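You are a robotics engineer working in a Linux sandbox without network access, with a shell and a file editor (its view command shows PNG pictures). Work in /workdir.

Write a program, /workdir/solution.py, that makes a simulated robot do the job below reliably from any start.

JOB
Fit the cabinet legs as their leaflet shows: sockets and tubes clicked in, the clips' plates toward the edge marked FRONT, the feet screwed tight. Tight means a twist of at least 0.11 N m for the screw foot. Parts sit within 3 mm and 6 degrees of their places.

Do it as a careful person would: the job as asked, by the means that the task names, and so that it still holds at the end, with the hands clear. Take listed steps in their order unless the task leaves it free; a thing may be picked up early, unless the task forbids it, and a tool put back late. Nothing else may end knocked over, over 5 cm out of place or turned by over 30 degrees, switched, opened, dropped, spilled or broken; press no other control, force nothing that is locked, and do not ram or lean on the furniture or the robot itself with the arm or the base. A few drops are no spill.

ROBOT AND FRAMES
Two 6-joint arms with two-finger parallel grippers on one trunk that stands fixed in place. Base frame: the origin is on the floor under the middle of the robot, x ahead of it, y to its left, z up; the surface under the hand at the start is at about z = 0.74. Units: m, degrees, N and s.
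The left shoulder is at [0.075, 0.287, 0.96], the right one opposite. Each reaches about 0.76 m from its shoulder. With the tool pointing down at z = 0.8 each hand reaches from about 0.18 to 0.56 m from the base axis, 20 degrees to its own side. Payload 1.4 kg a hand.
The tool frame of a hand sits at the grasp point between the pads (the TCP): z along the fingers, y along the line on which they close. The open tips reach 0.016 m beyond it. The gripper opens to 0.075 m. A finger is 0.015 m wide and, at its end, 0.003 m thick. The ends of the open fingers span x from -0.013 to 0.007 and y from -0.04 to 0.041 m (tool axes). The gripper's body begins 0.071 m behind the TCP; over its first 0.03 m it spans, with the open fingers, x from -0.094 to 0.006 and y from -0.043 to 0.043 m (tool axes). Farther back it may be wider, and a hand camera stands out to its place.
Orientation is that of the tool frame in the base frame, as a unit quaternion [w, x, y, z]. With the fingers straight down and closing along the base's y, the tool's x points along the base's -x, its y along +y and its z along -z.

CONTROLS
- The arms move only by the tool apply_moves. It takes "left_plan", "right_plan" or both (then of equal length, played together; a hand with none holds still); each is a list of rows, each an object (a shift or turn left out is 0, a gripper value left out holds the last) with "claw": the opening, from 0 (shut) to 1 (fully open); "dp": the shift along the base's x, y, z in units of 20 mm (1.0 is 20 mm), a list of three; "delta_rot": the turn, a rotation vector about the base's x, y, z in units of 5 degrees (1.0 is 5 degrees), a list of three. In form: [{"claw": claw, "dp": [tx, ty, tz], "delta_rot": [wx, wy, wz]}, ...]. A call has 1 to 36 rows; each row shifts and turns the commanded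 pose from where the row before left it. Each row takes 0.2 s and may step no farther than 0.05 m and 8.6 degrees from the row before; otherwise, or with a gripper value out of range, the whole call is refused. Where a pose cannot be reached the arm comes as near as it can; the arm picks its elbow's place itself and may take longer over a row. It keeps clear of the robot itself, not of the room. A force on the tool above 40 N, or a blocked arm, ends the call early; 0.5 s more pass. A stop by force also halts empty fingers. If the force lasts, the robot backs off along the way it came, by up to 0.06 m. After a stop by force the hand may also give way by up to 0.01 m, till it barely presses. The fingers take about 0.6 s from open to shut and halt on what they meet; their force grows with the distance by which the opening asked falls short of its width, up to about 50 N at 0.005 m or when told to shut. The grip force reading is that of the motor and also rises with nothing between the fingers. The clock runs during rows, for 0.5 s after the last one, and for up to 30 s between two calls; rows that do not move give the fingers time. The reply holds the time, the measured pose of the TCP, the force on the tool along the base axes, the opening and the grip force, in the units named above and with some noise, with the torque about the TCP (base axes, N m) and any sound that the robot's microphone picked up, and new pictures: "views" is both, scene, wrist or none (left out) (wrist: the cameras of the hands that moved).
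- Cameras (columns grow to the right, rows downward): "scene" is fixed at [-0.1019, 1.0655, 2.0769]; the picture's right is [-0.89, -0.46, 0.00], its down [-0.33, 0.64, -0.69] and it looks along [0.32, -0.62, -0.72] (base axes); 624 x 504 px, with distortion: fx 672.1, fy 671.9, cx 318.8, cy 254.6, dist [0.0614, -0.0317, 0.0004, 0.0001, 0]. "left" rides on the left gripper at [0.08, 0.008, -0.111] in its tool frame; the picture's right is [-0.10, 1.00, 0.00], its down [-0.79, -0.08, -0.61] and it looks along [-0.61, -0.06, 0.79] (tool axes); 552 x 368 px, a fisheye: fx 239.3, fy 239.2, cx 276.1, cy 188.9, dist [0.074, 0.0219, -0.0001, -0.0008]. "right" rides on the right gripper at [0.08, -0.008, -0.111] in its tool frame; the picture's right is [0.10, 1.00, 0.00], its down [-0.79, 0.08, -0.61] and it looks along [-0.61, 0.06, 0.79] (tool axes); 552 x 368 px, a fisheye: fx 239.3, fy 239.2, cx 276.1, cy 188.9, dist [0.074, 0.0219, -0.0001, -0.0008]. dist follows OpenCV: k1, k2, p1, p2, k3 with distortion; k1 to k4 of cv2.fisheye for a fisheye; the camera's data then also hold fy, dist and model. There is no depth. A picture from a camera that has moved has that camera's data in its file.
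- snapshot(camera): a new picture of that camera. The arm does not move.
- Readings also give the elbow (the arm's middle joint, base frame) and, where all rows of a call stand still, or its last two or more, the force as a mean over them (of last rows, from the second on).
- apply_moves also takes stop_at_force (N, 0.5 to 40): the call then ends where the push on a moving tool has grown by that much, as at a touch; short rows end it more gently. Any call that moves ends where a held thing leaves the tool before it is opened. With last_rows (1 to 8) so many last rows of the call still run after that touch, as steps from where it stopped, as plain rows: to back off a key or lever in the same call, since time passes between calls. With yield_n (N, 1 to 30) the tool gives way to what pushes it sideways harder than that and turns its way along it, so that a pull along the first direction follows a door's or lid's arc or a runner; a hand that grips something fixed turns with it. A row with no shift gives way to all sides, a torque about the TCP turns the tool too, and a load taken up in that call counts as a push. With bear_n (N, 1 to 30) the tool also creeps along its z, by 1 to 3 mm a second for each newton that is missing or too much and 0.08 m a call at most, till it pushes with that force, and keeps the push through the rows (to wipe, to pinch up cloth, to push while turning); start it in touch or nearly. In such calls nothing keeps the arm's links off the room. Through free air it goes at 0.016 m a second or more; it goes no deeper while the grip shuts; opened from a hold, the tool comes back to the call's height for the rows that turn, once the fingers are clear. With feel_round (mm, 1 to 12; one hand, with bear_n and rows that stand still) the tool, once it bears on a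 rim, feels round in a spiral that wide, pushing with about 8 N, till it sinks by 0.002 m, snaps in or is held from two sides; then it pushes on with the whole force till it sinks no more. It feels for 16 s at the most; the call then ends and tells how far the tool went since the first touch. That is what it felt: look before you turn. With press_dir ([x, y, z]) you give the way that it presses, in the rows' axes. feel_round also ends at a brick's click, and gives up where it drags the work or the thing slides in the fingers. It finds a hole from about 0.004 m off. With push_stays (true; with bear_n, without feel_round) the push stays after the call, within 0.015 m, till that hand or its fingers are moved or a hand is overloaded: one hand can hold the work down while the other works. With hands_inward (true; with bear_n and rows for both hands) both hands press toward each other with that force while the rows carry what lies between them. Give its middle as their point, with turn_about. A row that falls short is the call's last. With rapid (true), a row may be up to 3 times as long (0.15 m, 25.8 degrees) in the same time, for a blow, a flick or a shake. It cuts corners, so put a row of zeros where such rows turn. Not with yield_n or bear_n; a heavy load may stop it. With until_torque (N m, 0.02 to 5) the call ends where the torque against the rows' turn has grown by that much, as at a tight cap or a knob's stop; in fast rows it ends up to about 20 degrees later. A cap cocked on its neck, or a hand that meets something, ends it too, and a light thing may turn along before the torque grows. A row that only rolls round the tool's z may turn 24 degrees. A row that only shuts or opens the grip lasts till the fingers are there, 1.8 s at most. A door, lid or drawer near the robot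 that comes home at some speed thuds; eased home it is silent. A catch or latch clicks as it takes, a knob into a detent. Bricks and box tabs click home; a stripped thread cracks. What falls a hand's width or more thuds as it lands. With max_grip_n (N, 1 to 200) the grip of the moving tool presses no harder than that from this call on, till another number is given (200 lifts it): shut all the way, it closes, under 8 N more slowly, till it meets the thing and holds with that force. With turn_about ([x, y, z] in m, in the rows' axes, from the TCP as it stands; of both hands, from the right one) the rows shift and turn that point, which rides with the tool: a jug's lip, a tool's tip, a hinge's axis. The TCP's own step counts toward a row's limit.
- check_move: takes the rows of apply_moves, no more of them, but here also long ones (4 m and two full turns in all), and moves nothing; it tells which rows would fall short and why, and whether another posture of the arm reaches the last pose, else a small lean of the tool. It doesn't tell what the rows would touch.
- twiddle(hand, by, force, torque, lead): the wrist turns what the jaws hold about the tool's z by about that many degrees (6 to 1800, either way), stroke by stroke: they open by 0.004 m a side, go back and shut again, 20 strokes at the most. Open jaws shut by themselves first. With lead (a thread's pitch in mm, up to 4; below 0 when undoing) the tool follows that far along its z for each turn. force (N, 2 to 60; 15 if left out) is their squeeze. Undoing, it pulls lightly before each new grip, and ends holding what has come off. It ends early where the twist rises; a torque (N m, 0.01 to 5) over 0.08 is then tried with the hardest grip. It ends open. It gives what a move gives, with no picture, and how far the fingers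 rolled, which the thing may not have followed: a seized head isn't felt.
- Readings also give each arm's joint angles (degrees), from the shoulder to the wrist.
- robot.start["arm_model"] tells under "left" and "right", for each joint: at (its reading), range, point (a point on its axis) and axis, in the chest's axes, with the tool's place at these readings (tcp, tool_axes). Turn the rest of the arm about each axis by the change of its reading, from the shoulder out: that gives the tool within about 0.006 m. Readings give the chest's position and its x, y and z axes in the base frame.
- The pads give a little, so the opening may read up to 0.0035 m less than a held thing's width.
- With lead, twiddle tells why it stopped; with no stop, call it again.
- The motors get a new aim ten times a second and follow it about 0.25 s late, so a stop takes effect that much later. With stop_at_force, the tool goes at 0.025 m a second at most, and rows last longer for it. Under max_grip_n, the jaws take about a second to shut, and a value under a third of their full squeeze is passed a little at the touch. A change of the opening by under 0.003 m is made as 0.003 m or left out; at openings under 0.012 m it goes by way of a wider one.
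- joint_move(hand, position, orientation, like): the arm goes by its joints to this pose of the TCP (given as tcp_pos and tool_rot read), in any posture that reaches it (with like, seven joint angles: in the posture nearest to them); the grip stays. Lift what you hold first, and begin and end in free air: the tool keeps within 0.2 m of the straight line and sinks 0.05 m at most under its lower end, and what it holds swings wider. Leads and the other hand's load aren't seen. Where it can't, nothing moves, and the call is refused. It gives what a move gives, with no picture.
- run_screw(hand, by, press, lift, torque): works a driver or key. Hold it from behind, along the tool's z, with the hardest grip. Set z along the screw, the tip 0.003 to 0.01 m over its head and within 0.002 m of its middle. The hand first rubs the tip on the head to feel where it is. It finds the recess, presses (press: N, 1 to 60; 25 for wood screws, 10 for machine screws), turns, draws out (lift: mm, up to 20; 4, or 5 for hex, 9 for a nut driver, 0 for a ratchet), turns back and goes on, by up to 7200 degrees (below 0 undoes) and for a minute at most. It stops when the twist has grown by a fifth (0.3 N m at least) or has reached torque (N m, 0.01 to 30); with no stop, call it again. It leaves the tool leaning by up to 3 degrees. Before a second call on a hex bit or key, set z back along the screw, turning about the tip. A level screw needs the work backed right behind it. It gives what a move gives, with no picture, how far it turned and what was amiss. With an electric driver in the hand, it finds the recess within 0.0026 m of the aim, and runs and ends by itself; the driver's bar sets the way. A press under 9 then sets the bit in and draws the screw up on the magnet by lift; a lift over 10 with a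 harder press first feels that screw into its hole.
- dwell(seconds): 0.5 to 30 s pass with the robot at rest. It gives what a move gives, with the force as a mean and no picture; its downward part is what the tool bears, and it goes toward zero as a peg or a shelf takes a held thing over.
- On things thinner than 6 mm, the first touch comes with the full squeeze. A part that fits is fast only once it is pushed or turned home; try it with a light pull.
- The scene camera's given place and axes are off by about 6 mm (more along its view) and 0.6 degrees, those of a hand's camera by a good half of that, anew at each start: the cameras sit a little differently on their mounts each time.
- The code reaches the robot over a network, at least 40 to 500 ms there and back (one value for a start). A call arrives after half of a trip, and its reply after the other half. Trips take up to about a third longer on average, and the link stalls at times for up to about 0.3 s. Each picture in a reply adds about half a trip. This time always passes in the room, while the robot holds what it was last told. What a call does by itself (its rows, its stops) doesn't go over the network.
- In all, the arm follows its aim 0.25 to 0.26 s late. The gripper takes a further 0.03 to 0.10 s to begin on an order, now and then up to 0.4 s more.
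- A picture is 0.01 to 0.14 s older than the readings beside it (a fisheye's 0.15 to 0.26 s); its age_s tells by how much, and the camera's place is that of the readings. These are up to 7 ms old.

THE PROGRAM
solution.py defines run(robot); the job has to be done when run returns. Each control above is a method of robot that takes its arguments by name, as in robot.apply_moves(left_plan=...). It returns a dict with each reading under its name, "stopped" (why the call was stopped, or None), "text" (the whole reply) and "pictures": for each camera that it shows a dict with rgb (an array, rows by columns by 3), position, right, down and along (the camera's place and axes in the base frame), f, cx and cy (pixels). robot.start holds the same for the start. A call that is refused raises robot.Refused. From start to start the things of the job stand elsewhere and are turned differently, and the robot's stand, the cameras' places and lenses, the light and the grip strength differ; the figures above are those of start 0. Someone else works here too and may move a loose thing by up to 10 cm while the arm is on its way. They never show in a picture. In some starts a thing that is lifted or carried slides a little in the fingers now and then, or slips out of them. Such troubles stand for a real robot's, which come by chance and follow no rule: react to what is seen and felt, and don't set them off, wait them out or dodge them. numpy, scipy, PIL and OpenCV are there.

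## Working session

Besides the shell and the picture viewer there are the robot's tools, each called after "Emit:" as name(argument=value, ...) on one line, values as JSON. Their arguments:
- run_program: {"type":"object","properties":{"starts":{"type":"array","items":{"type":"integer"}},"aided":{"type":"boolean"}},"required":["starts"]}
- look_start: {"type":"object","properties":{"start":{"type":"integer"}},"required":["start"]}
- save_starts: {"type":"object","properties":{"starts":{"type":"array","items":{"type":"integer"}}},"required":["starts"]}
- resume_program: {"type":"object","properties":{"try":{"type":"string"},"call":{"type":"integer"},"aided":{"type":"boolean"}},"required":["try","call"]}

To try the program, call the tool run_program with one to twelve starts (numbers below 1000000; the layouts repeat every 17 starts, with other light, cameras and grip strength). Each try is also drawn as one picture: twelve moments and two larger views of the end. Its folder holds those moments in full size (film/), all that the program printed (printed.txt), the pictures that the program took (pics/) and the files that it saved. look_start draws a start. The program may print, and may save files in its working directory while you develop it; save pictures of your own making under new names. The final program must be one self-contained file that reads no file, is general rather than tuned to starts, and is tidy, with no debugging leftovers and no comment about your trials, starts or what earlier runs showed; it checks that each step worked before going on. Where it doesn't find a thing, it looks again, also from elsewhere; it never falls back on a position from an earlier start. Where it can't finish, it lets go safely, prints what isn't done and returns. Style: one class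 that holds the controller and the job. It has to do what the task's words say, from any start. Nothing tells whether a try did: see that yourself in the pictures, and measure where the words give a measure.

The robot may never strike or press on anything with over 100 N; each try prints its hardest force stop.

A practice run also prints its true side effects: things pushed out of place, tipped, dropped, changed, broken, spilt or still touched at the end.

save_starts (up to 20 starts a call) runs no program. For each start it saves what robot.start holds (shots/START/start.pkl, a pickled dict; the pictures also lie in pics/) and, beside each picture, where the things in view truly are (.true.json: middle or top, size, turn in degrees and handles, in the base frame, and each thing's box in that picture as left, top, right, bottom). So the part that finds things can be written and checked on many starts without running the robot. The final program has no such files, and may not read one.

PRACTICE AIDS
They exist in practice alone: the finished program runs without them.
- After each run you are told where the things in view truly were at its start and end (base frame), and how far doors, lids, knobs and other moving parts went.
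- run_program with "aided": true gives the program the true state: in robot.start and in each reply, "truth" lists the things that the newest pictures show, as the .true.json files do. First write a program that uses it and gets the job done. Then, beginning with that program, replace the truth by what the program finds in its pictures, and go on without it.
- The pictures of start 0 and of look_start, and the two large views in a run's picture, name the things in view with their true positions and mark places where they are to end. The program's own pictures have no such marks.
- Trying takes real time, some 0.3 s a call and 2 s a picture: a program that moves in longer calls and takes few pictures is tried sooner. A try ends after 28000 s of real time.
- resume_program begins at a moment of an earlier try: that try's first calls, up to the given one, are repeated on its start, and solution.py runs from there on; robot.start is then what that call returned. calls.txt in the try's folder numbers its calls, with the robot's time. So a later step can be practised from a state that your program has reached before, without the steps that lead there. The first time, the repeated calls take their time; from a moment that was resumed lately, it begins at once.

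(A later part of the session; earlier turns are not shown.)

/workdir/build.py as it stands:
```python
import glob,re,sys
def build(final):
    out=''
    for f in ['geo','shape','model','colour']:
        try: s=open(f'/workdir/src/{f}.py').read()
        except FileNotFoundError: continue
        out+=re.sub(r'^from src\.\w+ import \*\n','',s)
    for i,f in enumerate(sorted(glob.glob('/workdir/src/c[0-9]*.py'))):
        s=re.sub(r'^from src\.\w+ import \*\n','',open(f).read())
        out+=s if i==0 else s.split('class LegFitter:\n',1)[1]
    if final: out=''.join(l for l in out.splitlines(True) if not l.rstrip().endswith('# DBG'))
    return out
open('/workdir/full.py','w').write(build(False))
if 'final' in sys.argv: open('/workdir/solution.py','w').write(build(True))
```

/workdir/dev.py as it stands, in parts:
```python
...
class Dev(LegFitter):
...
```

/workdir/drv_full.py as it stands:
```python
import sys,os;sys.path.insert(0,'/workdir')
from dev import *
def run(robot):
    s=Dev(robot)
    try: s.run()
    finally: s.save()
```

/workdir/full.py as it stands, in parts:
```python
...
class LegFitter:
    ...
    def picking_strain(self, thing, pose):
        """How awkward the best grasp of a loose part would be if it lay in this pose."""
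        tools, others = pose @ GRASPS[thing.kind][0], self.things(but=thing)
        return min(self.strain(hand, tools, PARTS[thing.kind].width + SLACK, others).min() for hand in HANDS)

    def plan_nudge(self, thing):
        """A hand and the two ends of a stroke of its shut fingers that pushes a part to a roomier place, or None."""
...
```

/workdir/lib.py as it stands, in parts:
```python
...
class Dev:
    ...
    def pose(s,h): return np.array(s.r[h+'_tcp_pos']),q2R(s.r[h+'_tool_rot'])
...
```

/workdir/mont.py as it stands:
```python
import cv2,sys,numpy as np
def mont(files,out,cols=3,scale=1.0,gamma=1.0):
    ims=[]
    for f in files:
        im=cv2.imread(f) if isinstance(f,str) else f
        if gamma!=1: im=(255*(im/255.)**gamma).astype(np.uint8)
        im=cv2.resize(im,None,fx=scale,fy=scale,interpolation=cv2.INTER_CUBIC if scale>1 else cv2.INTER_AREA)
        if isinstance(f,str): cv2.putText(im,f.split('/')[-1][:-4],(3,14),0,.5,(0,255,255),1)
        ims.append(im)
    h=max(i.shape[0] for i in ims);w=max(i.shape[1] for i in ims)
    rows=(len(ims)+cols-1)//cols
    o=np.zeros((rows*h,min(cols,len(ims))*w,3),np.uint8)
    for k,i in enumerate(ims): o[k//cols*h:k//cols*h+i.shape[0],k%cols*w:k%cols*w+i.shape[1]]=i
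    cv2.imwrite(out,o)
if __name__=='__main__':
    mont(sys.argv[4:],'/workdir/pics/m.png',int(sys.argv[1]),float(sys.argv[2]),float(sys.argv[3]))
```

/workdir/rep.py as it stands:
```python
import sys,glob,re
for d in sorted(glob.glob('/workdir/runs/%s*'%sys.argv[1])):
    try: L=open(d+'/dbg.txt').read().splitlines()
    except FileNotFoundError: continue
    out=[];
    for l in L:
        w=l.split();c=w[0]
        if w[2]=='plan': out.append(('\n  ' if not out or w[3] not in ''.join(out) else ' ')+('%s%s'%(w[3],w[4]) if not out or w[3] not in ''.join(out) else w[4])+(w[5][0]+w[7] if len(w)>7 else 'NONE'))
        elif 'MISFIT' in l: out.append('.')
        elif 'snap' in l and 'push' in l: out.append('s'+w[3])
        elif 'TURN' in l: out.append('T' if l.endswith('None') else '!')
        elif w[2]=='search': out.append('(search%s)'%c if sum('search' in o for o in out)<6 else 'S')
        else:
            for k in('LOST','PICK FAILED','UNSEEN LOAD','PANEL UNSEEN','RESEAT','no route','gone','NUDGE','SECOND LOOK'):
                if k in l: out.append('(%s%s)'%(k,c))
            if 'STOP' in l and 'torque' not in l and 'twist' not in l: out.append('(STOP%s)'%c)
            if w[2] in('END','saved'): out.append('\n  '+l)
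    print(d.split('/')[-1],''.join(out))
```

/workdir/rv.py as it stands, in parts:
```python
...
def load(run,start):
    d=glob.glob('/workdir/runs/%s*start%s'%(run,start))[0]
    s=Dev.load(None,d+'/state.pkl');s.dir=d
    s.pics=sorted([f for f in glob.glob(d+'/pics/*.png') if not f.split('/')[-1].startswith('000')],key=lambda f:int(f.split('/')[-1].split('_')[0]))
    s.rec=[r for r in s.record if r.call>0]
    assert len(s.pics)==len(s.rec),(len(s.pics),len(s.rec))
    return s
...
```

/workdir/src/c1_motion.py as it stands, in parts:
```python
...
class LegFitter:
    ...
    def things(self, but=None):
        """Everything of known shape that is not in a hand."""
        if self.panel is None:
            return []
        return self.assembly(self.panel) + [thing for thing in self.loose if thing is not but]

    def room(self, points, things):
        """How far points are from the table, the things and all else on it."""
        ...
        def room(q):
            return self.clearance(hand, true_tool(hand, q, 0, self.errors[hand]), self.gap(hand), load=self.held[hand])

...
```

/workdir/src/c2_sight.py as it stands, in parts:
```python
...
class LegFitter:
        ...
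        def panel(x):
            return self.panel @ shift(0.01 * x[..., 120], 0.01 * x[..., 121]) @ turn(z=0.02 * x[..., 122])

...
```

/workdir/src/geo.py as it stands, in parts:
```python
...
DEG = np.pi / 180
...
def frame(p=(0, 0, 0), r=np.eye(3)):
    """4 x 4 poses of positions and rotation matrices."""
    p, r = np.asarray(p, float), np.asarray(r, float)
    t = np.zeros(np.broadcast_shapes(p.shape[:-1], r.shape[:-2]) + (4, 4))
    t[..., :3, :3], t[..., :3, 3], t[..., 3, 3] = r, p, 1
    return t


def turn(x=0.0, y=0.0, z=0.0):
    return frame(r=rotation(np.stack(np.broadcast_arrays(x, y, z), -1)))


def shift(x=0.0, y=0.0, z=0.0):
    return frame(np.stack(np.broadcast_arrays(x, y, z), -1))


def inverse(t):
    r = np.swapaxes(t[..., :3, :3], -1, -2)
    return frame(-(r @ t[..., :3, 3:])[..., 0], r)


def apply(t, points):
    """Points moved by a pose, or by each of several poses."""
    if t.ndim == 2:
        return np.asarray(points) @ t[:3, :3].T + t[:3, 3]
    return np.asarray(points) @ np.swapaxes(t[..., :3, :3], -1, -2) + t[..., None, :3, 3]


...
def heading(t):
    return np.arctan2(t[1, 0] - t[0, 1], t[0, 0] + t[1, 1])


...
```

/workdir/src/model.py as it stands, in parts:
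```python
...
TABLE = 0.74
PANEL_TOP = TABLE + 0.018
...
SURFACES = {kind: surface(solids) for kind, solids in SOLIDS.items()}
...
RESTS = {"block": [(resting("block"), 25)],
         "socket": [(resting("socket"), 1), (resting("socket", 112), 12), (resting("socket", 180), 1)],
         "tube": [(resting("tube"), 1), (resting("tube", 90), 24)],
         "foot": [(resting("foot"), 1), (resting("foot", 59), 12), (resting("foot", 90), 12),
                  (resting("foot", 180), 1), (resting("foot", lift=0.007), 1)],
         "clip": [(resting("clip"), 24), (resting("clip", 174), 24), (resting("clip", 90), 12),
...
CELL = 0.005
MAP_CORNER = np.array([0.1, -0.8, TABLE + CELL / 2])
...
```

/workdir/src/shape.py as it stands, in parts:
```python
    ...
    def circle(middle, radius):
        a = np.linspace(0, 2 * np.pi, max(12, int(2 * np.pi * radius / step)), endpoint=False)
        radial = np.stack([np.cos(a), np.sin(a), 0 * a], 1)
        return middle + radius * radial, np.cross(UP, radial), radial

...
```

```bash
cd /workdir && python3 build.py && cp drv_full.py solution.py
```

```text
(no output)
```

Emit:
run_program(starts=[74,75,76,79,80,81,82], aided=true)

```text
start 74: the program ran to its end; ended at 2716 s after 1228 calls; force stops 0; side effects: none; picture: runs/036_start74/film.png
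truly, at the start (base frame, m): cabinet floor panel middle [0.394, -0.055, 0.749], turned -82.0 degrees; plinth clip middle [0.22, 0.289, 0.751], turned -25.0 degrees; plinth clip middle [0.254, 0.189, 0.751], turned -100.0 degrees; leg socket middle [0.597, 0.26, 0.759], turned -98.0 degrees; leg tube middle [0.399, 0.163, 0.782], turned -88.0 degrees; screw foot middle [0.209, -0.43, 0.759], turned -47.0 degrees; leg socket middle [0.577, -0.428, 0.759], turned 143.0 degrees; leg tube middle [0.411, 0.31, 0.782], turned -78.0 degrees; screw foot middle [0.355, -0.441, 0.757], turned -82.0 degrees; leg socket middle [0.502, 0.202, 0.759], turned -89.0 degrees; leg tube middle [0.396, 0.23, 0.782], turned -104.0 degrees; screw foot middle [0.228, -0.328, 0.759], turned -123.0 degrees; leg socket middle [0.456, -0.285, 0.759], turned 90.0 degrees; leg tube middle [0.307, 0.255, 0.756], turned 168.0 degrees; screw foot middle [0.378, -0.317, 0.766], turned -83.0 degrees; thick pine block middle [0.343, -0.362, 0.753], turned -83.0 degrees
truly, at the end (base frame, m): cabinet floor panel middle [0.391, -0.054, 0.749], turned -82.0 degrees; plinth clip middle [0.297, 0.059, 0.797], turned -83.0 degrees; plinth clip middle [0.331, -0.189, 0.798], turned -82.0 degrees; leg socket middle [0.447, 0.08, 0.767], turned -82.0 degrees; leg tube middle [0.481, -0.168, 0.805], turned 176.0 degrees; screw foot middle [0.447, 0.08, 0.846], turned 142.0 degrees; leg socket middle [0.481, -0.168, 0.767], turned 98.0 degrees; leg tube middle [0.339, -0.188, 0.805], turned 128.0 degrees; screw foot middle [0.304, 0.06, 0.847], turned 147.0 degrees; leg socket middle [0.304, 0.06, 0.767], turned 98.0 degrees; leg tube middle [0.447, 0.08, 0.805], turned 175.0 degrees; screw foot middle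 [0.481, -0.168, 0.847], turned -144.0 degrees; leg socket middle [0.339, -0.188, 0.767], turned -82.0 degrees; leg tube middle [0.304, 0.06, 0.805], turned 142.0 degrees; screw foot middle [0.339, -0.188, 0.847], turned 90.0 degrees; green lever breaker middle [0.325, -0.54, 0.778], turned -93.0 degrees
All four legs are fitted and tight.

start 75: the program ran to its end; ended at 1970 s after 973 calls; force stops 0; side effects: none; picture: runs/036_start75/film.png
truly, at the start (base frame, m): cabinet floor panel middle [0.445, -0.097, 0.749], turned -90.0 degrees; plinth clip middle [0.282, 0.23, 0.751], turned -65.0 degrees; plinth clip middle [0.322, 0.114, 0.751], turned -88.0 degrees; leg socket middle [0.637, 0.222, 0.759], turned -115.0 degrees; leg tube middle [0.467, 0.113, 0.782], turned -72.0 degrees; screw foot middle [0.452, -0.51, 0.759], turned -117.0 degrees; leg socket middle [0.538, -0.445, 0.759], turned -154.0 degrees; leg tube middle [0.432, 0.241, 0.756], turned 32.0 degrees; screw foot middle [0.433, -0.429, 0.757], turned 169.0 degrees; leg socket middle [0.537, 0.137, 0.759], turned -93.0 degrees; leg tube middle [0.413, 0.142, 0.782], turned -84.0 degrees; screw foot middle [0.292, -0.487, 0.759], turned -34.0 degrees; leg socket middle [0.543, -0.324, 0.759], turned -77.0 degrees; leg tube middle [0.372, 0.223, 0.782], turned -95.0 degrees; screw foot middle [0.281, -0.319, 0.759], turned 97.0 degrees; thick pine block middle [0.39, -0.354, 0.753], turned -82.0 degrees
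truly, at the end (base frame, m): cabinet floor panel middle [0.442, -0.096, 0.749], turned -89.0 degrees; plinth clip middle [0.362, 0.028, 0.797], turned -89.0 degrees; plinth clip middle [0.365, -0.221, 0.797], turned -90.0 degrees; leg socket middle [0.513, 0.03, 0.767], turned -89.0 degrees; leg tube middle [0.516, -0.22, 0.805], turned 152.0 degrees; screw foot middle [0.513, 0.03, 0.846], turned -116.0 degrees; leg socket middle [0.37, 0.028, 0.767], turned 1.0 degrees; leg tube middle [0.37, 0.028, 0.805], turned 147.0 degrees; screw foot middle [0.372, -0.221, 0.847], turned -64.0 degrees; leg socket middle [0.372, -0.221, 0.767], turned 1.0 degrees; leg tube middle [0.372, -0.221, 0.805], turned 112.0 degrees; screw foot middle [0.516, -0.22, 0.846], turned 40.0 degrees; leg socket middle [0.516, -0.22, 0.767], turned -179.0 degrees; leg tube middle [0.513, 0.03, 0.805], turned 161.0 degrees; screw foot middle [0.37, 0.028, 0.846], turned -173.0 degrees; green lever breaker middle [0.375, -0.59, 0.778], turned -93.0 degrees
All four legs are fitted and tight.

start 76: the program ran to its end; ended at 1652 s after 853 calls; force stops 0; side effects: none; picture: runs/036_start76/film.png
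truly, at the start (base frame, m): cabinet floor panel middle [0.364, -0.15, 0.749], turned -90.0 degrees; plinth clip middle [0.231, 0.191, 0.751], turned -26.0 degrees; plinth clip middle [0.219, 0.082, 0.751], turned 86.0 degrees; leg socket middle [0.59, 0.181, 0.759], turned -108.0 degrees; leg tube middle [0.4, 0.059, 0.782], turned -54.0 degrees; screw foot middle [0.474, -0.52, 0.759], turned -97.0 degrees; leg socket middle [0.611, -0.453, 0.759], turned 121.0 degrees; leg tube middle [0.407, 0.13, 0.782], turned -82.0 degrees; screw foot middle [0.206, -0.53, 0.759], turned 26.0 degrees; leg socket middle [0.477, 0.112, 0.759], turned -70.0 degrees; leg tube middle [0.29, 0.058, 0.782], turned -84.0 degrees; screw foot middle [0.202, -0.245, 0.759], turned 19.0 degrees; leg socket middle [0.532, -0.36, 0.759], turned -86.0 degrees; leg tube middle [0.31, 0.165, 0.782], turned -65.0 degrees; screw foot middle [0.288, -0.558, 0.759], turned 59.0 degrees; thick pine block middle [0.345, -0.43, 0.753], turned -90.0 degrees
truly, at the end (base frame, m): cabinet floor panel middle [0.363, -0.151, 0.749], turned -90.0 degrees; plinth clip middle [0.285, -0.025, 0.797], turned -91.0 degrees; plinth clip middle [0.285, -0.276, 0.798], turned -90.0 degrees; leg socket middle [0.292, -0.026, 0.767], turned -180.0 degrees; leg tube middle [0.436, -0.026, 0.805], turned 4.0 degrees; screw foot middle [0.436, -0.026, 0.846], turned -143.0 degrees; leg socket middle [0.436, -0.276, 0.767], turned 90.0 degrees; leg tube middle [0.293, -0.276, 0.805], turned -84.0 degrees; screw foot middle [0.292, -0.025, 0.847], turned 25.0 degrees; leg socket middle [0.292, -0.276, 0.767], turned -90.0 degrees; leg tube middle [0.436, -0.276, 0.805], turned -56.0 degrees; screw foot middle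 [0.293, -0.276, 0.847], turned -56.0 degrees; leg socket middle [0.436, -0.026, 0.767], turned 0.0 degrees; leg tube middle [0.292, -0.025, 0.805], turned -157.0 degrees; screw foot middle [0.437, -0.276, 0.847], turned 28.0 degrees; thick pine block middle [0.345, -0.43, 0.753], turned -90.0 degrees
All four legs are fitted and tight.

start 79: the program ran to its end; ended at 2343 s after 996 calls; force stops 0; side effects: none; picture: runs/036_start79/film.png
truly, at the start (base frame, m): cabinet floor panel middle [0.425, -0.06, 0.749], turned 90.0 degrees; plinth clip middle [0.339, 0.258, 0.751], turned -74.0 degrees; plinth clip middle [0.317, 0.19, 0.751], turned -96.0 degrees; leg socket middle [0.693, 0.268, 0.759], turned -139.0 degrees; leg tube middle [0.52, 0.144, 0.782], turned -95.0 degrees; screw foot middle [0.397, -0.362, 0.766], turned -97.0 degrees; leg socket middle [0.612, -0.403, 0.759], turned -25.0 degrees; leg tube middle [0.495, 0.278, 0.756], turned 103.0 degrees; screw foot middle [0.342, -0.468, 0.759], turned -96.0 degrees; leg socket middle [0.57, 0.231, 0.759], turned -77.0 degrees; leg tube middle [0.42, 0.203, 0.756], turned -122.0 degrees; screw foot middle [0.467, -0.481, 0.759], turned -85.0 degrees; leg socket middle [0.57, -0.311, 0.759], turned -87.0 degrees; leg tube middle [0.431, 0.314, 0.782], turned -100.0 degrees; screw foot middle [0.321, -0.32, 0.759], turned 133.0 degrees; thick pine block middle [0.442, -0.328, 0.753], turned -97.0 degrees
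truly, at the end (base frame, m): cabinet floor panel middle [0.422, -0.058, 0.749], turned 90.0 degrees; plinth clip middle [0.502, 0.066, 0.797], turned 90.0 degrees; plinth clip middle [0.5, -0.184, 0.797], turned 90.0 degrees; leg socket middle [0.349, -0.183, 0.767], turned 90.0 degrees; leg tube middle [0.492, -0.184, 0.805], turned -82.0 degrees; screw foot middle [0.351, 0.067, 0.847], turned 124.0 degrees; leg socket middle [0.35, 0.067, 0.767], turned -90.0 degrees; leg tube middle [0.349, -0.183, 0.805], turned 108.0 degrees; screw foot middle [0.349, -0.183, 0.846], turned 150.0 degrees; leg socket middle [0.494, 0.066, 0.767], turned 0.0 degrees; leg tube middle [0.351, 0.067, 0.805], turned 43.0 degrees; screw foot middle [0.492, -0.184, 0.847], turned -103.0 degrees; leg socket middle [0.493, -0.184, 0.767], turned 180.0 degrees; leg tube middle [0.495, 0.066, 0.805], turned -103.0 degrees; screw foot middle [0.495, 0.066, 0.847], turned 131.0 degrees; green lever breaker middle [0.425, -0.54, 0.778], turned -93.0 degrees
All four legs are fitted and tight.

start 80: the program ran to its end; ended at 1942 s after 967 calls; force stops 0; side effects: none; picture: runs/036_start80/film.png
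truly, at the start (base frame, m): cabinet floor panel middle [0.361, -0.033, 0.749], turned -90.0 degrees; plinth clip middle [0.225, 0.293, 0.751], turned 52.0 degrees; plinth clip middle [0.253, 0.212, 0.751], turned -103.0 degrees; leg socket middle [0.489, 0.293, 0.759], turned -107.0 degrees; leg tube middle [0.419, 0.178, 0.782], turned -107.0 degrees; screw foot middle [0.449, -0.447, 0.759], turned 8.0 degrees; leg socket middle [0.524, -0.357, 0.759], turned -90.0 degrees; leg tube middle [0.402, 0.248, 0.782], turned -107.0 degrees; screw foot middle [0.33, -0.455, 0.759], turned -131.0 degrees; leg socket middle [0.531, 0.108, 0.759], turned -84.0 degrees; leg tube middle [0.324, 0.19, 0.782], turned -73.0 degrees; screw foot middle [0.2, -0.283, 0.759], turned 12.0 degrees; leg socket middle [0.529, -0.161, 0.759], turned -179.0 degrees; leg tube middle [0.327, 0.305, 0.782], turned -85.0 degrees; screw foot middle [0.27, -0.305, 0.757], turned 155.0 degrees; thick pine block middle [0.349, -0.335, 0.753], turned -93.0 degrees
truly, at the end (base frame, m): cabinet floor panel middle [0.361, -0.034, 0.749], turned -90.0 degrees; plinth clip middle [0.283, -0.159, 0.797], turned -90.0 degrees; plinth clip middle [0.283, 0.091, 0.798], turned -90.0 degrees; leg socket middle [0.435, 0.091, 0.767], turned 180.0 degrees; leg tube middle [0.291, 0.091, 0.805], turned -17.0 degrees; screw foot middle [0.436, 0.091, 0.847], turned 52.0 degrees; leg socket middle [0.434, -0.159, 0.767], turned 0.0 degrees; leg tube middle [0.291, -0.159, 0.805], turned -107.0 degrees; screw foot middle [0.435, -0.159, 0.846], turned -131.0 degrees; leg socket middle [0.291, 0.091, 0.767], turned 180.0 degrees; leg tube middle [0.434, -0.159, 0.805], turned -58.0 degrees; screw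 foot middle [0.291, -0.158, 0.847], turned -63.0 degrees; leg socket middle [0.29, -0.159, 0.767], turned -90.0 degrees; leg tube middle [0.435, 0.091, 0.805], turned -9.0 degrees; screw foot middle [0.291, 0.092, 0.847], turned -131.0 degrees; green lever breaker middle [0.325, -0.54, 0.778], turned -93.0 degrees
All four legs are fitted and tight.

start 81: the program ran to its end; ended at 2240 s after 1087 calls; force stops 0; side effects: none; picture: runs/036_start81/film.png
truly, at the start (base frame, m): cabinet floor panel middle [0.384, 0.011, 0.749], turned -91.0 degrees; plinth clip middle [0.297, 0.349, 0.751], turned -66.0 degrees; plinth clip middle [0.27, 0.27, 0.751], turned -84.0 degrees; leg socket middle [0.58, 0.336, 0.759], turned -99.0 degrees; leg tube middle [0.564, 0.128, 0.782], turned -57.0 degrees; screw foot middle [0.27, -0.328, 0.759], turned 169.0 degrees; leg socket middle [0.625, -0.418, 0.759], turned 155.0 degrees; leg tube middle [0.457, 0.239, 0.782], turned -72.0 degrees; screw foot middle [0.653, -0.299, 0.759], turned 108.0 degrees; leg socket middle [0.551, 0.235, 0.759], turned -91.0 degrees; leg tube middle [0.37, 0.263, 0.782], turned -55.0 degrees; screw foot middle [0.353, -0.426, 0.759], turned 122.0 degrees; leg socket middle [0.536, -0.217, 0.759], turned -74.0 degrees; leg tube middle [0.421, 0.335, 0.782], turned -70.0 degrees; screw foot middle [0.528, -0.295, 0.759], turned -98.0 degrees; green lever breaker middle [0.375, -0.49, 0.778], turned -93.0 degrees
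truly, at the end (base frame, m): cabinet floor panel middle [0.386, 0.01, 0.749], turned -90.0 degrees; plinth clip middle [0.307, -0.115, 0.797], turned -90.0 degrees; plinth clip middle [0.307, 0.135, 0.798], turned -90.0 degrees; leg socket middle [0.459, 0.135, 0.767], turned -180.0 degrees; leg tube middle [0.315, 0.135, 0.805], turned -114.0 degrees; screw foot middle [0.459, 0.135, 0.846], turned 111.0 degrees; leg socket middle [0.315, 0.135, 0.767], turned -90.0 degrees; leg tube middle [0.315, -0.115, 0.805], turned -23.0 degrees; screw foot middle [0.315, 0.134, 0.847], turned -159.0 degrees; leg socket middle [0.315, -0.115, 0.767], turned 0.0 degrees; leg tube middle [0.459, -0.115, 0.805], turned -19.0 degrees; screw foot middle [0.315, -0.115, 0.846], turned -131.0 degrees; leg socket middle [0.459, -0.115, 0.767], turned 0.0 degrees; leg tube middle [0.459, 0.135, 0.805], turned -38.0 degrees; screw foot middle [0.459, -0.115, 0.846], turned -81.0 degrees; green lever breaker middle [0.375, -0.49, 0.778], turned -93.0 degrees
All four legs are fitted and tight.

start 82: the program ran to its end; ended at 1984 s after 1051 calls; force stops 0; side effects: none; picture: runs/036_start82/film.png
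truly, at the start (base frame, m): cabinet floor panel middle [0.392, -0.113, 0.749], turned -92.0 degrees; plinth clip middle [0.251, 0.202, 0.751], turned 95.0 degrees; plinth clip middle [0.312, 0.112, 0.751], turned -78.0 degrees; leg socket middle [0.607, 0.243, 0.759], turned -96.0 degrees; leg tube middle [0.469, 0.159, 0.782], turned -121.0 degrees; screw foot middle [0.26, -0.503, 0.759], turned -55.0 degrees; leg socket middle [0.651, -0.334, 0.759], turned -76.0 degrees; leg tube middle [0.454, 0.245, 0.782], turned -81.0 degrees; screw foot middle [0.447, -0.427, 0.766], turned -92.0 degrees; leg socket middle [0.55, 0.115, 0.759], turned -68.0 degrees; leg tube middle [0.457, 0.098, 0.782], turned -81.0 degrees; screw foot middle [0.276, -0.414, 0.759], turned 137.0 degrees; leg socket middle [0.555, -0.353, 0.759], turned -51.0 degrees; leg tube middle [0.372, 0.222, 0.756], turned -32.0 degrees; screw foot middle [0.655, -0.415, 0.759], turned 172.0 degrees; thick pine block middle [0.409, -0.385, 0.753], turned -92.0 degrees
truly, at the end (base frame, m): cabinet floor panel middle [0.391, -0.113, 0.749], turned -92.0 degrees; plinth clip middle [0.307, -0.235, 0.797], turned -93.0 degrees; plinth clip middle [0.317, 0.015, 0.797], turned -92.0 degrees; leg socket middle [0.325, 0.014, 0.767], turned 178.0 degrees; leg tube middle [0.458, -0.241, 0.805], turned -107.0 degrees; screw foot middle [0.469, 0.008, 0.846], turned 109.0 degrees; leg socket middle [0.314, -0.235, 0.767], turned -2.0 degrees; leg tube middle [0.325, 0.015, 0.805], turned -82.0 degrees; screw foot middle [0.325, 0.015, 0.847], turned -108.0 degrees; leg socket middle [0.469, 0.008, 0.767], turned -92.0 degrees; leg tube middle [0.469, 0.008, 0.805], turned -82.0 degrees; screw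 foot middle [0.458, -0.241, 0.846], turned 136.0 degrees; leg socket middle [0.458, -0.241, 0.767], turned -92.0 degrees; leg tube middle [0.315, -0.236, 0.805], turned 103.0 degrees; screw foot middle [0.315, -0.236, 0.847], turned 172.0 degrees; green lever breaker middle [0.375, -0.59, 0.778], turned -93.0 degrees
All four legs are fitted and tight.
```

```bash
cd /workdir; python3 rep.py 036 | cut -c1-600 | grep -v -E "END|saved"; awk 'NR>=385 && NR<=470 {printf "%s:%s%s ", $1, $2, substr($4,1,1)}' runs/035_start76/calls.txt
```

```text
036_start74 (search#97)(search#120)(search#158)
  socket3r30.s12 2l30.s12 1r30..s12 0l30..s18
  tube3r30.s18 2l10.s18 1l30..s12 0l60 0r10..s18
  clip1l-0(SECOND LOOK#414)(search#427) 1l-0 1r10..... 0l-10.............. 0r10............
  foot3r10..TTTTTT!! 2r-10 2l10.TTTTTT!! 1r-0.TTTTTT!! 0r60 0r10.TTTTTT!!
036_start75 
  socket2l30.s12 3r30.s12 0r30...s12 1l-0 1r30.s12
  tube2l20.s12 3r30..s12 1r30.s12 0l90(PICK FAILED#313)(search#327) 0l-50 0r10.s18
  clip1r20.... 0l10(SECOND LOOK#418)(search#431) 0l10..
  foot3r-0..TTTTTTTTT!! 2r30.TTTTTTTTTTTTTTT!! 0r10. 1r40 1r10.TTTTTT!!TTTTTT!!
036_start76 
  socket2r30...s12 3r30..s12 0l30..s12 1r40.s12
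  tube2r10.s18 3r10.s12 0l10.s18 1l-0 1r10.s6
  clip0l10.. 1r-30 1r10...
  foot2r10.TTTTTTTT!! 3r10.TTTTTT!! 0r10.TTTTTT!! 1r-0.TTTTTT!!
036_start79 
  socket1l30.s18 0r30..(RESEAT#144).s6 3r30.s12 2l50 2r30(SECOND LOOK#200).s18
  tube1l20..s12 0l-0 0r10.s12 3l-90 3r50 3r10.s18 2l-90(STOP#373)(LOST#373)(search#387) 2r-40 2r10..s12
  clip1l-10.. 0l-0 0r10...
  foot1r30.TTTTTTTTTTT!! 0r10(SECOND LOOK#675)(search#688) 0r10.TTTTTT!! 3r-0.TTTTTT!! 2r20.TTTTTT!!
036_start80 
  socket3r30.s18 2l30......s12 1r30.s18 0l30..s12
  tube3r30.s18 2l10..s24 1l20...s18 0l10..s18
  clip1l-10... 0l10....
  foot3r10.TTTTTT!! 2r30..TTTTTTT!! 1r-10.TTTTTT!! 0r-50 0r10..TTTTTT!!
036_start81 
  socket3r30.s18 2l30...s18 1l30(SECOND LOOK#153)(search#166) 1l30..(RESEAT#201).s18 0r30.s12
  tube3l30...s12 2l10.s18 1l10..s18 0l20..s18
  clip1l10... 0l10..................
  foot3r10...TTTTTTTTTT!! 2r-0 2l10.TTTTTT!! 1r10.TTTTTT!! 0r40 0l10.TTTTTT!!
036_start82 
  socket2l30.s12 3r30.s12 0l30..s12 1r40.s12
  tube2l-0...s12 3l-0 3r10.s18 0l10.s18 1l-50 1r10..s12
  clip0l10................. 1l-0 1r10..
  foot2r20.TTTTTTTTTTTT!! 3r10.TTTTTT!! 0r-0.TTTTTT!! 1r40 1r10.TTTTTT!!
385:745.9a 386:746.0s 387:747.4a 388:749.0a 389:749.9a 390:752.1a 391:755.1a 392:762.6a 393:767.4a 394:767.5s 395:768.7a 396:770.5a 397:771.8a 398:773.4a 399:773.5s 400:776.8a 401:776.8s 402:778.3a 403:779.4a 404:780.6a 405:782.8a 406:782.8s 407:784.2a 408:785.4a 409:787.6a 410:787.6s 411:789.0a 412:790.2a 413:792.4a 414:792.4s 415:794.3a 416:795.8a 417:797.4a 418:798.7a 419:799.9a 420:799.9s 421:801.1a 422:803.3a 423:803.4s 424:804.4a 425:806.2a 426:806.2s 427:808.3a 428:810.1a 429:811.4a 430:811.5s 431:813.6d 432:813.6s 433:814.6a 434:816.8a 435:816.9s 436:822.0a 437:822.1s 438:828.5a 439:828.6s 440:832.0a 441:832.1s 442:836.5a 443:836.5s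 444:841.0a 445:841.0s 446:844.6a 447:844.7s 448:850.1a 449:854.4a 450:854.5s 451:857.7a 452:857.8s 453:861.8a 454:861.8s 455:867.1a 456:867.1s 457:871.2a 458:875.4a 459:875.5s 460:881.9a 461:881.9s 462:885.1a 463:885.2s 464:891.6a 465:891.7s 466:896.7a 467:896.8s 468:901.2a 469:901.2s 470:908.7a 
```

```bash
cd /workdir && cat st7.py; cat > solution.py <<'E'
import numpy as np
def run(robot):
    r=robot.start
    print({k:r[k] for k in r if k.startswith('right_') and 'joint' not in k})
    r=robot.snapshot(camera='right')
    print([t for t in r['truth'] if 'clip' in str(t.get('name')) ])
    print([ (t['name'],t.get('middle')) for t in r['truth'] if 'tube' in str(t.get('name')) ])
E
```

```text
from rv import *
import re
out={}
for d in sorted(glob.glob('runs/028*')+glob.glob('runs/033*')):
    try: s=Dev.load(None,d+'/state.pkl')
    except FileNotFoundError: continue
    rec={r.call:r for r in s.record};L=open(d+'/dbg.txt').read().splitlines();grp=0
    for i,l in enumerate(L):
        if ' plan ' in l: grp+=1
        if 'MISFIT' in l and any('offered' in x for x in L[i-5:i]):
            k=l.split('MISFIT')[1].split()[0];v=[np.array(x.split(),float) for x in re.findall(r'\[([^\]]*)\]',l)]
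            r=rec[int(l.split()[0][1:])];P=[t for t in r.truth if 'panel' in t['name']]
            if not P: continue
            P=frame(P[0]['centre'])@turn(z=P[0]['yaw']*DEG);legs=apply(P,np.c_[LEGS,np.zeros(4)])
            C=[t for t in r.truth if k in t['name']]
            if not C or k=='clip': continue
            C=min(C,key=lambda t:np.linalg.norm(np.array(t['centre'])-r.tool[:3,3]));c=np.array(C['centre'])
            off=(c-legs)[:,:2];off=off[np.linalg.norm(off,axis=1).argmin()]*1e3
            fw=unit(-r.tool[:2,0]);R=np.array([fw,[-fw[1],fw[0]]])
            stuck=v[0][2]>{'socket':7,'tube':20.5,'foot':16}[k]
            if stuck: out.setdefault(k,{}).setdefault((d[5:],grp,r.hand,round(np.arctan2(-r.tool[2,0],-r.tool[2,2])/DEG)),[]).append(np.r_[R@(off-v[1]),np.linalg.norm(off),v[0][2],C['yaw']-heading(P)/DEG])
for k,g in out.items():
    print(k)
    for key,a in g.items():
        a=np.array(a);print('  ',key,len(a),'bias fw,side',a[:,:2].mean(0).round(1),'h %.1f'%a[:,3].mean(),'true off',np.sort(a[:,2]).round(1)[:5], 'yaw %.0f'%wrap(a[0,4],90) if k=='socket' else '')
```

Emit:
resume_program(try="035_start76", call=425, aided=true)

```text
start 76: the program ran to its end; ended at 806 s after 1 calls; force stops 1, the hardest at 43 N; side effects: none; picture: runs/037_start76/film.png
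truly, at the start (base frame, m): cabinet floor panel middle [0.364, -0.15, 0.749], turned -90.0 degrees; plinth clip middle [0.231, 0.191, 0.751], turned -26.0 degrees; plinth clip middle [0.219, 0.082, 0.751], turned 86.0 degrees; leg socket middle [0.59, 0.181, 0.759], turned -108.0 degrees; leg tube middle [0.4, 0.059, 0.782], turned -54.0 degrees; screw foot middle [0.474, -0.52, 0.759], turned -97.0 degrees; leg socket middle [0.611, -0.453, 0.759], turned 121.0 degrees; leg tube middle [0.407, 0.13, 0.782], turned -82.0 degrees; screw foot middle [0.206, -0.53, 0.759], turned 26.0 degrees; leg socket middle [0.477, 0.112, 0.759], turned -70.0 degrees; leg tube middle [0.29, 0.058, 0.782], turned -84.0 degrees; screw foot middle [0.202, -0.245, 0.759], turned 19.0 degrees; leg socket middle [0.532, -0.36, 0.759], turned -86.0 degrees; leg tube middle [0.31, 0.165, 0.782], turned -65.0 degrees; screw foot middle [0.288, -0.558, 0.759], turned 59.0 degrees; thick pine block middle [0.345, -0.43, 0.753], turned -90.0 degrees
truly, at the end (base frame, m): cabinet floor panel middle [0.364, -0.151, 0.749], turned -90.0 degrees; plinth clip middle [0.287, -0.026, 0.797], turned -90.0 degrees; plinth clip middle [0.279, -0.276, 0.848], turned -94.0 degrees; leg socket middle [0.294, -0.026, 0.767], turned 180.0 degrees; leg tube middle [0.438, -0.027, 0.805], turned 3.0 degrees; screw foot middle [0.474, -0.52, 0.759], turned -97.0 degrees; leg socket middle [0.436, -0.277, 0.767], turned -90.0 degrees; leg tube middle [0.294, -0.026, 0.805], turned -69.0 degrees; screw foot middle [0.206, -0.53, 0.759], turned 26.0 degrees; leg socket middle [0.292, -0.276, 0.767], turned -91.0 degrees; leg tube middle [0.436, -0.277, 0.805], turned -72.0 degrees; screw foot middle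 [0.202, -0.245, 0.759], turned 19.0 degrees; leg socket middle [0.438, -0.027, 0.767], turned 90.0 degrees; leg tube middle [0.292, -0.276, 0.805], turned -156.0 degrees; screw foot middle [0.288, -0.558, 0.759], turned 59.0 degrees; thick pine block middle [0.345, -0.43, 0.753], turned -90.0 degrees
{'right_tcp_pos': [0.2913, -0.2783, 0.9283], 'right_tool_rot': [0.096, 0.015, 0.995, -0.026], 'right_force': [4.2, 0.4, 1.6], 'right_mean force': [3.78, -0.12, 1.51], 'right_torque': [0.05, 0.1, 0.08], 'right_finger_gap': 0.0596, 'right_gripper_force': 0.0, 'right_elbow': [0.0439, -0.3019, 1.2208]}
[{'name': 'plinth clip', 'centre': [0.287, -0.026, 0.797], 'size': [0.042, 0.057, 0.022], 'yaw': -90.0, 'tilt': 0, 'foot_top_z': [0.786, 0.808]}, {'name': 'plinth clip', 'centre': [0.279, -0.276, 0.848], 'size': [0.042, 0.057, 0.022], 'yaw': -94.0, 'tilt': 28, 'foot_top_z': [0.823, 0.873]}]
[('leg tube', None), ('leg tube', None), ('leg tube', None), ('leg tube', None)]
```

```bash
cd /workdir && cat > solution.py <<'E'
import numpy as np
def run(robot):
    r=robot.start
    print({k:r[k] for k in r if k.startswith('right_') and 'joint' not in k and 'elbow' not in k})
    r=robot.snapshot(camera='right')
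    print([(t['centre'],t['yaw'],t['tilt']) for t in r['truth'] if 'clip' in str(t.get('name')) ])
E
```

```text
(no output)
```

Emit:
resume_program(try="035_start76", call=413, aided=true)

```text
start 76: the program ran to its end; ended at 792 s after 1 calls; force stops 0; side effects: wl clip1 is still touched; picture: runs/038_start76/film.png
truly, at the start (base frame, m): cabinet floor panel middle [0.364, -0.15, 0.749], turned -90.0 degrees; plinth clip middle [0.231, 0.191, 0.751], turned -26.0 degrees; plinth clip middle [0.219, 0.082, 0.751], turned 86.0 degrees; leg socket middle [0.59, 0.181, 0.759], turned -108.0 degrees; leg tube middle [0.4, 0.059, 0.782], turned -54.0 degrees; screw foot middle [0.474, -0.52, 0.759], turned -97.0 degrees; leg socket middle [0.611, -0.453, 0.759], turned 121.0 degrees; leg tube middle [0.407, 0.13, 0.782], turned -82.0 degrees; screw foot middle [0.206, -0.53, 0.759], turned 26.0 degrees; leg socket middle [0.477, 0.112, 0.759], turned -70.0 degrees; leg tube middle [0.29, 0.058, 0.782], turned -84.0 degrees; screw foot middle [0.202, -0.245, 0.759], turned 19.0 degrees; leg socket middle [0.532, -0.36, 0.759], turned -86.0 degrees; leg tube middle [0.31, 0.165, 0.782], turned -65.0 degrees; screw foot middle [0.288, -0.558, 0.759], turned 59.0 degrees; thick pine block middle [0.345, -0.43, 0.753], turned -90.0 degrees
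truly, at the end (base frame, m): cabinet floor panel middle [0.364, -0.151, 0.749], turned -90.0 degrees; plinth clip middle [0.287, -0.026, 0.797], turned -90.0 degrees; plinth clip middle [0.281, -0.275, 0.855], turned -92.0 degrees; leg socket middle [0.294, -0.026, 0.767], turned 180.0 degrees; leg tube middle [0.438, -0.027, 0.805], turned 3.0 degrees; screw foot middle [0.474, -0.52, 0.759], turned -97.0 degrees; leg socket middle [0.436, -0.277, 0.767], turned -90.0 degrees; leg tube middle [0.294, -0.026, 0.805], turned -69.0 degrees; screw foot middle [0.206, -0.53, 0.759], turned 26.0 degrees; leg socket middle [0.292, -0.276, 0.767], turned -90.0 degrees; leg tube middle [0.436, -0.277, 0.805], turned -72.0 degrees; screw foot middle [0.202, -0.245, 0.759], turned 19.0 degrees; leg socket middle [0.438, -0.027, 0.767], turned 90.0 degrees; leg tube middle [0.292, -0.276, 0.805], turned -156.0 degrees; screw foot middle [0.288, -0.558, 0.759], turned 59.0 degrees; thick pine block middle [0.345, -0.43, 0.753], turned -90.0 degrees
{'right_tcp_pos': [0.2882, -0.2772, 0.8666], 'right_tool_rot': [0.075, -0.026, 0.997, -0.021], 'right_force': [-1.4, 0.0, 18.2], 'right_mean force': [-1.05, -0.21, 18.51], 'right_torque': [-0.03, -0.01, 0.07], 'right_finger_gap': 0.0408, 'right_gripper_force': 47.1}
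[([0.287, -0.026, 0.797], -90.0, 0), ([0.281, -0.275, 0.855], -92.0, 10)]
```

```bash
cd /workdir && ls runs/038_start76/pics; cat rv.py | head -30; python3 - <<'E'
import cv2,glob
f=sorted(glob.glob('/workdir/runs/038_start76/pics/*right.png'))[-1]
im=cv2.imread(f);im=(255*(im/255.)**.7).astype('uint8');cv2.imwrite('/workdir/pics/m.png',cv2.resize(im[90:290,170:380],None,fx=3,fy=3,interpolation=cv2.INTER_CUBIC))
E
awk 'NR>=235 && NR<=402 {printf "%s:%d%s ", $1, $2, substr($4,1,1)}' runs/035_start74/calls.txt
```

```text
462_right.json
462_right.png
import sys,glob,json;sys.path.insert(0,'/workdir')
from dev import *
import mont
def load(run,start):
    d=glob.glob('/workdir/runs/%s*start%s'%(run,start))[0]
    s=Dev.load(None,d+'/state.pkl');s.dir=d
    s.pics=sorted([f for f in glob.glob(d+'/pics/*.png') if not f.split('/')[-1].startswith('000')],key=lambda f:int(f.split('/')[-1].split('_')[0]))
    s.rec=[r for r in s.record if r.call>0]
    assert len(s.pics)==len(s.rec),(len(s.pics),len(s.rec))
    return s
def view(s,call):
    i=[r.call for r in s.rec].index(call);r=s.rec[i]
    v=SimpleNamespace(hand=r.hand,rgb=cv2.imread(s.pics[i])[...,::-1].copy(),lens=s.lens[r.hand],q=r.q,play=r.play,gap=r.gap,seen=None,truth=r.truth,call=call)
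    s.place_view(v);s.develop(v);return v
def full(s,v,things,k=1.5):
    im=cv2.resize((255*(v.rgb/255.)**.7).astype(np.uint8),None,fx=k,fy=k,interpolation=cv2.INTER_CUBIC)[...,::-1].copy()
    for t in things:
        for x,y in (project(v.lens,apply(inverse(v.pose),s.contour(v,t,list(things))[0]))+.5)*k-.5: cv2.circle(im,(int(round(x)),int(round(y))),1,(0,255,255),-1)
    cv2.putText(im,str(v.call),(3,14),0,.5,(0,255,255),1)
    return im
if __name__=='__main__':
    s=load(*sys.argv[1:3]);mont.mont([full(s,view(s,int(c)),s.things(),1.2) for c in sys.argv[3:]],'/workdir/pics/m.png',2)
235:533a 236:535a 237:535s 238:537a 239:539a 240:541a 241:542s 242:543a 243:545a 244:547a 245:548s 246:550a 247:553a 248:553s 249:555a 250:557a 251:558a 252:560a 253:567a 254:574a 255:575s 256:576a 257:578a 258:580a 259:582a 260:584a 261:584s 262:589a 263:590s 264:592a 265:593a 266:595a 267:596a 268:599a 269:599s 270:601a 271:602a 272:604a 273:605a 274:607a 275:608a 276:610a 277:611a 278:614a 279:614s 280:616a 281:618a 282:619a 283:621a 284:622a 285:623s 286:630a 287:634a 288:639a 289:639s 290:641a 291:643a 292:645a 293:647a 294:647s 295:656a 296:656s 297:658a 298:660a 299:661a 300:663a 301:664a 302:666a 303:667a 304:670a 305:670s 306:672a 307:673a 308:675a 309:677a 310:679a 311:679s 312:685a 313:692a 314:699a 315:699s 316:701a 317:703a 318:705a 319:707a 320:707s 321:713a 322:715a 323:716a 324:719a 325:719s 326:722a 327:722s 328:730a 329:730s 330:735a 331:735s 332:739a 333:740s 334:747a 335:748s 336:756a 337:761a 338:761s 339:763a 340:765a 341:766a 342:768a 343:769s 344:773a 345:775a 346:777a 347:779a 348:780s 349:787a 350:787s 351:791a 352:792s 353:797a 354:797s 355:802a 356:802s 357:807a 358:807s 359:814a 360:820a 361:825a 362:825s 363:827a 364:828a 365:830a 366:831a 367:833a 368:835a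 369:837a 370:837s 371:843a 372:843s 373:845a 374:847a 375:848a 376:850a 377:855a 378:863a 379:865a 380:870a 381:870s 382:872a 383:874a 384:876a 385:878a 386:878s 387:883a 388:884s 389:886a 390:887a 391:889a 392:890a 393:892a 394:893a 395:895a 396:897a 397:897s 398:899a 399:901a 400:902a 401:904a 402:906a 
```

View /workdir/pics/m.png

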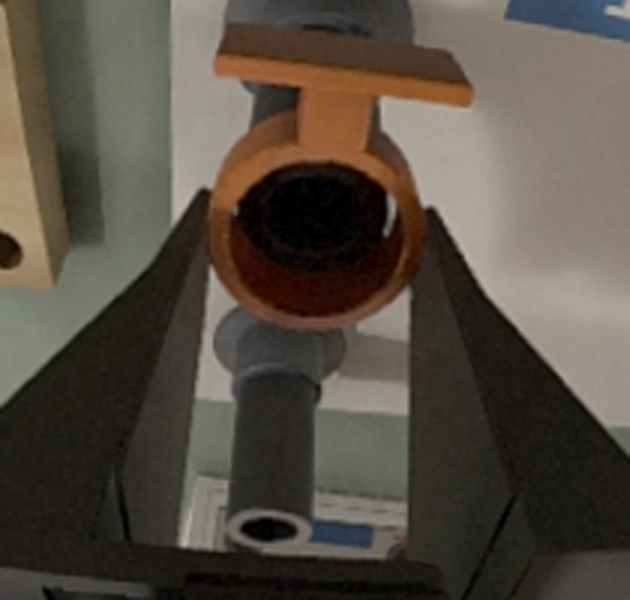

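```bash
cd /workdir && ls runs/036_start74/st | tr '\n' ' '; cat > st9.py <<'E'
from rv import *
import time
f=sorted(glob.glob('runs/036_start74/st/*tube0.pkl'))[0]
s=Dev.load(None,f);print(f,list(s.fitted),[(t.kind,t.pose[:3,3].round(3)) for t in s.loose if t.kind=='tube'])
P=frame([0.394,-0.054,PANEL_TOP])@turn(z=-83*DEG);G=s.panel@inverse(P);print('gauge',G[:3,3],heading(G)/DEG)
tube=[t for t in s.loose if t.kind=='tube'][0]
for yaw in(-147,-57):
    tube.pose=G@shift(.547,.04,TABLE)@turn(z=yaw*DEG)@RESTS['tube'][1][0]
    pts=apply(tube.pose,SURFACES['tube']);print(yaw,'axis',tube.pose[:3,2].round(2),'room',s.room(pts+[0,0,.01],s.things(but=tube)).min())
    t=time.time();print(s.picking_strain(tube,tube.pose),s.plan_nudge(tube) is not None,time.time()-t)
H=s.heights;im=cv2.applyColorMap(np.clip((H-.74)/.31*255,0,255).astype('uint8'),cv2.COLORMAP_JET);im=cv2.resize(im,None,fx=4,fy=4,interpolation=0)
for t in s.things():
    for p in apply(t.pose,SURFACES[t.kind]): cv2.circle(im,tuple((((p-MAP_CORNER)[:2]/CELL+.5)*4).astype(int)[::-1].tolist()),2,(255,255,255),-1)
cv2.imwrite('pics/m.png',im[::-1,::-1])
E
python3 st9.py
```

```text
0158_socket3.pkl 0177_socket2.pkl 0207_socket1.pkl 0233_socket0.pkl 0265_tube3.pkl 0294_tube2.pkl 0319_tube1.pkl 0356_tube0.pkl 0374_tube0.pkl 0409_clip1.pkl 0427_clip1.pkl 0441_clip1.pkl 0501_clip0.pkl 0628_clip0.pkl 0745_foot3.pkl 0775_foot3.pkl 0857_foot2.pkl 0872_foot2.pkl 0897_foot2.pkl 0982_foot1.pkl 1005_foot1.pkl 1090_foot0.pkl 1107_foot0.pkl 1127_foot0.pkl runs/036_start74/st/0356_tube0.pkl [('socket', 3), ('socket', 2), ('socket', 1), ('socket', 0), ('tube', 3), ('tube', 2), ('tube', 1)] [('tube', array([0.258, 0.264, 0.757]))]
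gauge [-0.0066 -0.0081  0.    ] 1.5264278555560429
-147 axis [-0.57  0.82  0.  ] room -0.0024999999441206455
inf False 0.21036362648010254
-57 axis [-0.82 -0.57  0.  ] room -0.0024999999441206455
inf False 0.12181639671325684
```

View /workdir/pics/m.png

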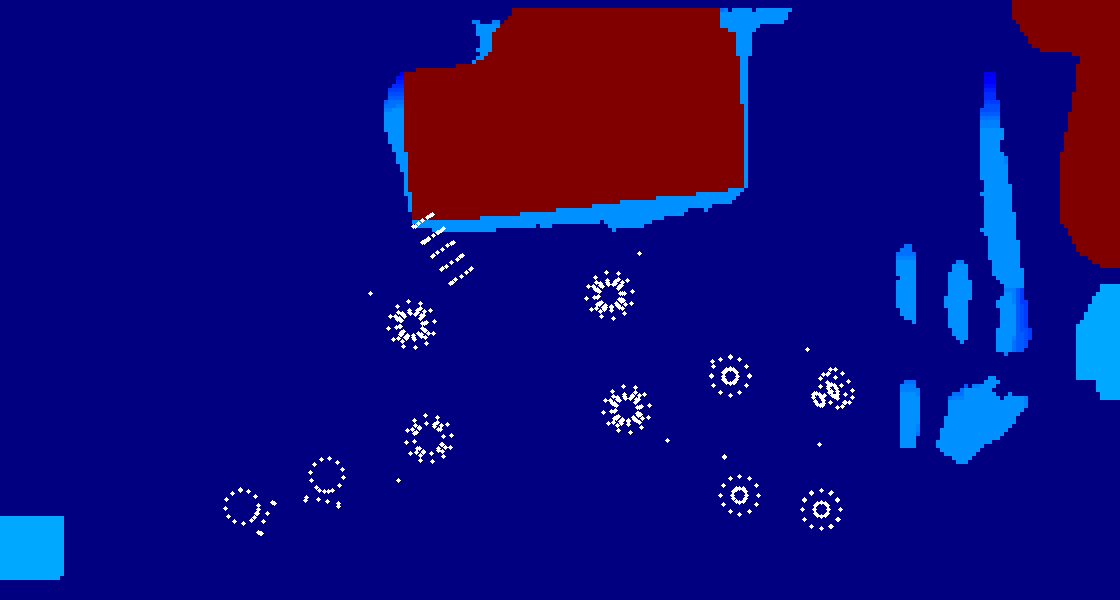

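```bash
cd /workdir && grep -h -E "LOST|UNSEEN LOAD|PICK FAILED" runs/03[346]_*/dbg.txt runs/028*/dbg.txt | cut -c1-200; python3 - <<'E'
import cv2,numpy as np
a=[cv2.imread('/workdir/runs/035_start%d/film.png'%s)[:600] for s in (75,73)]
cv2.imwrite('/workdir/pics/m.png',np.vstack(a))
E
awk 'NR>=400 && NR<=900 {t=$2-p;p=$2; c=substr($4,1,1); if(c=="s") printf "|"; else if(c=="d") printf "(D%s)",$1; else printf "%d",(t>9?9:t+0.5); if(NR%50==0) printf " [%s]\n",$1}' runs/035_start75/calls.txt
```

```text
#199 400s UNSEEN LOAD left [545.9 130.5 812.2] lag [-0.9  0.6  1.5] F [6.9, -2.0, -2.5] T [-0.04, -0.03, 0.02] gap 0.0369 0.0 ['stops so far: 1, the hardest at 40 N']
#793 1690s PICK FAILED right [ 204.7 -354.3  780.4] lag [-3.6 -3.7 -9.2] F [-0.2, -0.9, 2.5] T [0.05, 0.02, 0.03] gap 0.066 0.0 []
#356 701s UNSEEN LOAD left [457.7 311.6 847.6] lag [-1.4  1.7  1.8] F [1.7, -0.5, -2.8] T [-0.08, -0.08, -0.02] gap 0.0304 50.4 []
#381 763s UNSEEN LOAD left [454.5 316.6 848.2] lag [-0.5 -0.2  1.3] F [-1.8, -0.6, -1.7] T [-0.01, -0.08, 0.03] gap 0.0297 50.1 []
#293 710s UNSEEN LOAD right [446.6 130.8 793. ] lag [-0.1 -0.5  3. ] F [0.7, 2.0, -2.4] T [0.06, 0.0, 0.01] gap 0.0311 45.6 []
#313 652s PICK FAILED left [458.2 254.1 761.1] lag [-0.4  0.2 -3.7] F [1.5, -0.2, 3.4] T [0.08, 0.03, 0.02] gap 0.0272 46.8 []
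#373 869s LOST left [403.5  25.4 881.1] lag [0. 0. 0.] F [0.9, -0.5, 0.9] T [-0.01, -0.02, 0.02] gap 0.0 39.3 ['stopped in row 9 (left hand): the held thing left the tool; the commanded pose is now th
#209 518s PICK FAILED right [391.6 163.8 817.9] lag [ 1.7  1.6 -6.8] F [-0.3, -1.3, 1.6] T [-0.1, 0.02, -0.03] gap 0.0497 0.0 []
#600 1388s LOST right [ 378.7 -319.5  822.4] lag [0. 0. 0.] F [0.4, -0.1, -0.1] T [0.0, 0.01, 0.02] gap 0.0179 0.2 ['stops so far: 1, the hardest at 46 N', 'stopped in row 5 (right hand): the held thi
9 [400]
255|(D405)|4|5|5|6|4|81|88|11212|4|2112|112|21112|2112| [450]
22211|23|21112|2221|27|221252|111222|5|11111112|22 [500]
21|22|211112|2221|(D519)|12|4|7|5|4|5|4|27|121|2221|26| [550]
121241|2212|6|21111112|22211|25|211112|1111112|111 [600]
2|21112|211111112|21112|2112|2112|1111112|112|2111 [650]
1112|1112|1111112|1111112|16|2121241|1212|5|212|22 [700]
221|25|(D708)|3|5|4|5|7|5|9|221251|1111111212|8|2112|11 [750]
12|111112|211111112|112|112|111111112|211111112|11 [800]
112|11112|(D811)|18|6|4|7|7|7|8|(D828)|7|5|3|7|4|5|8|221252| [850]
(D851)|3|7|6|4|4|4|63|1212|9|221253|11212|3|21112|21111 [900]
```

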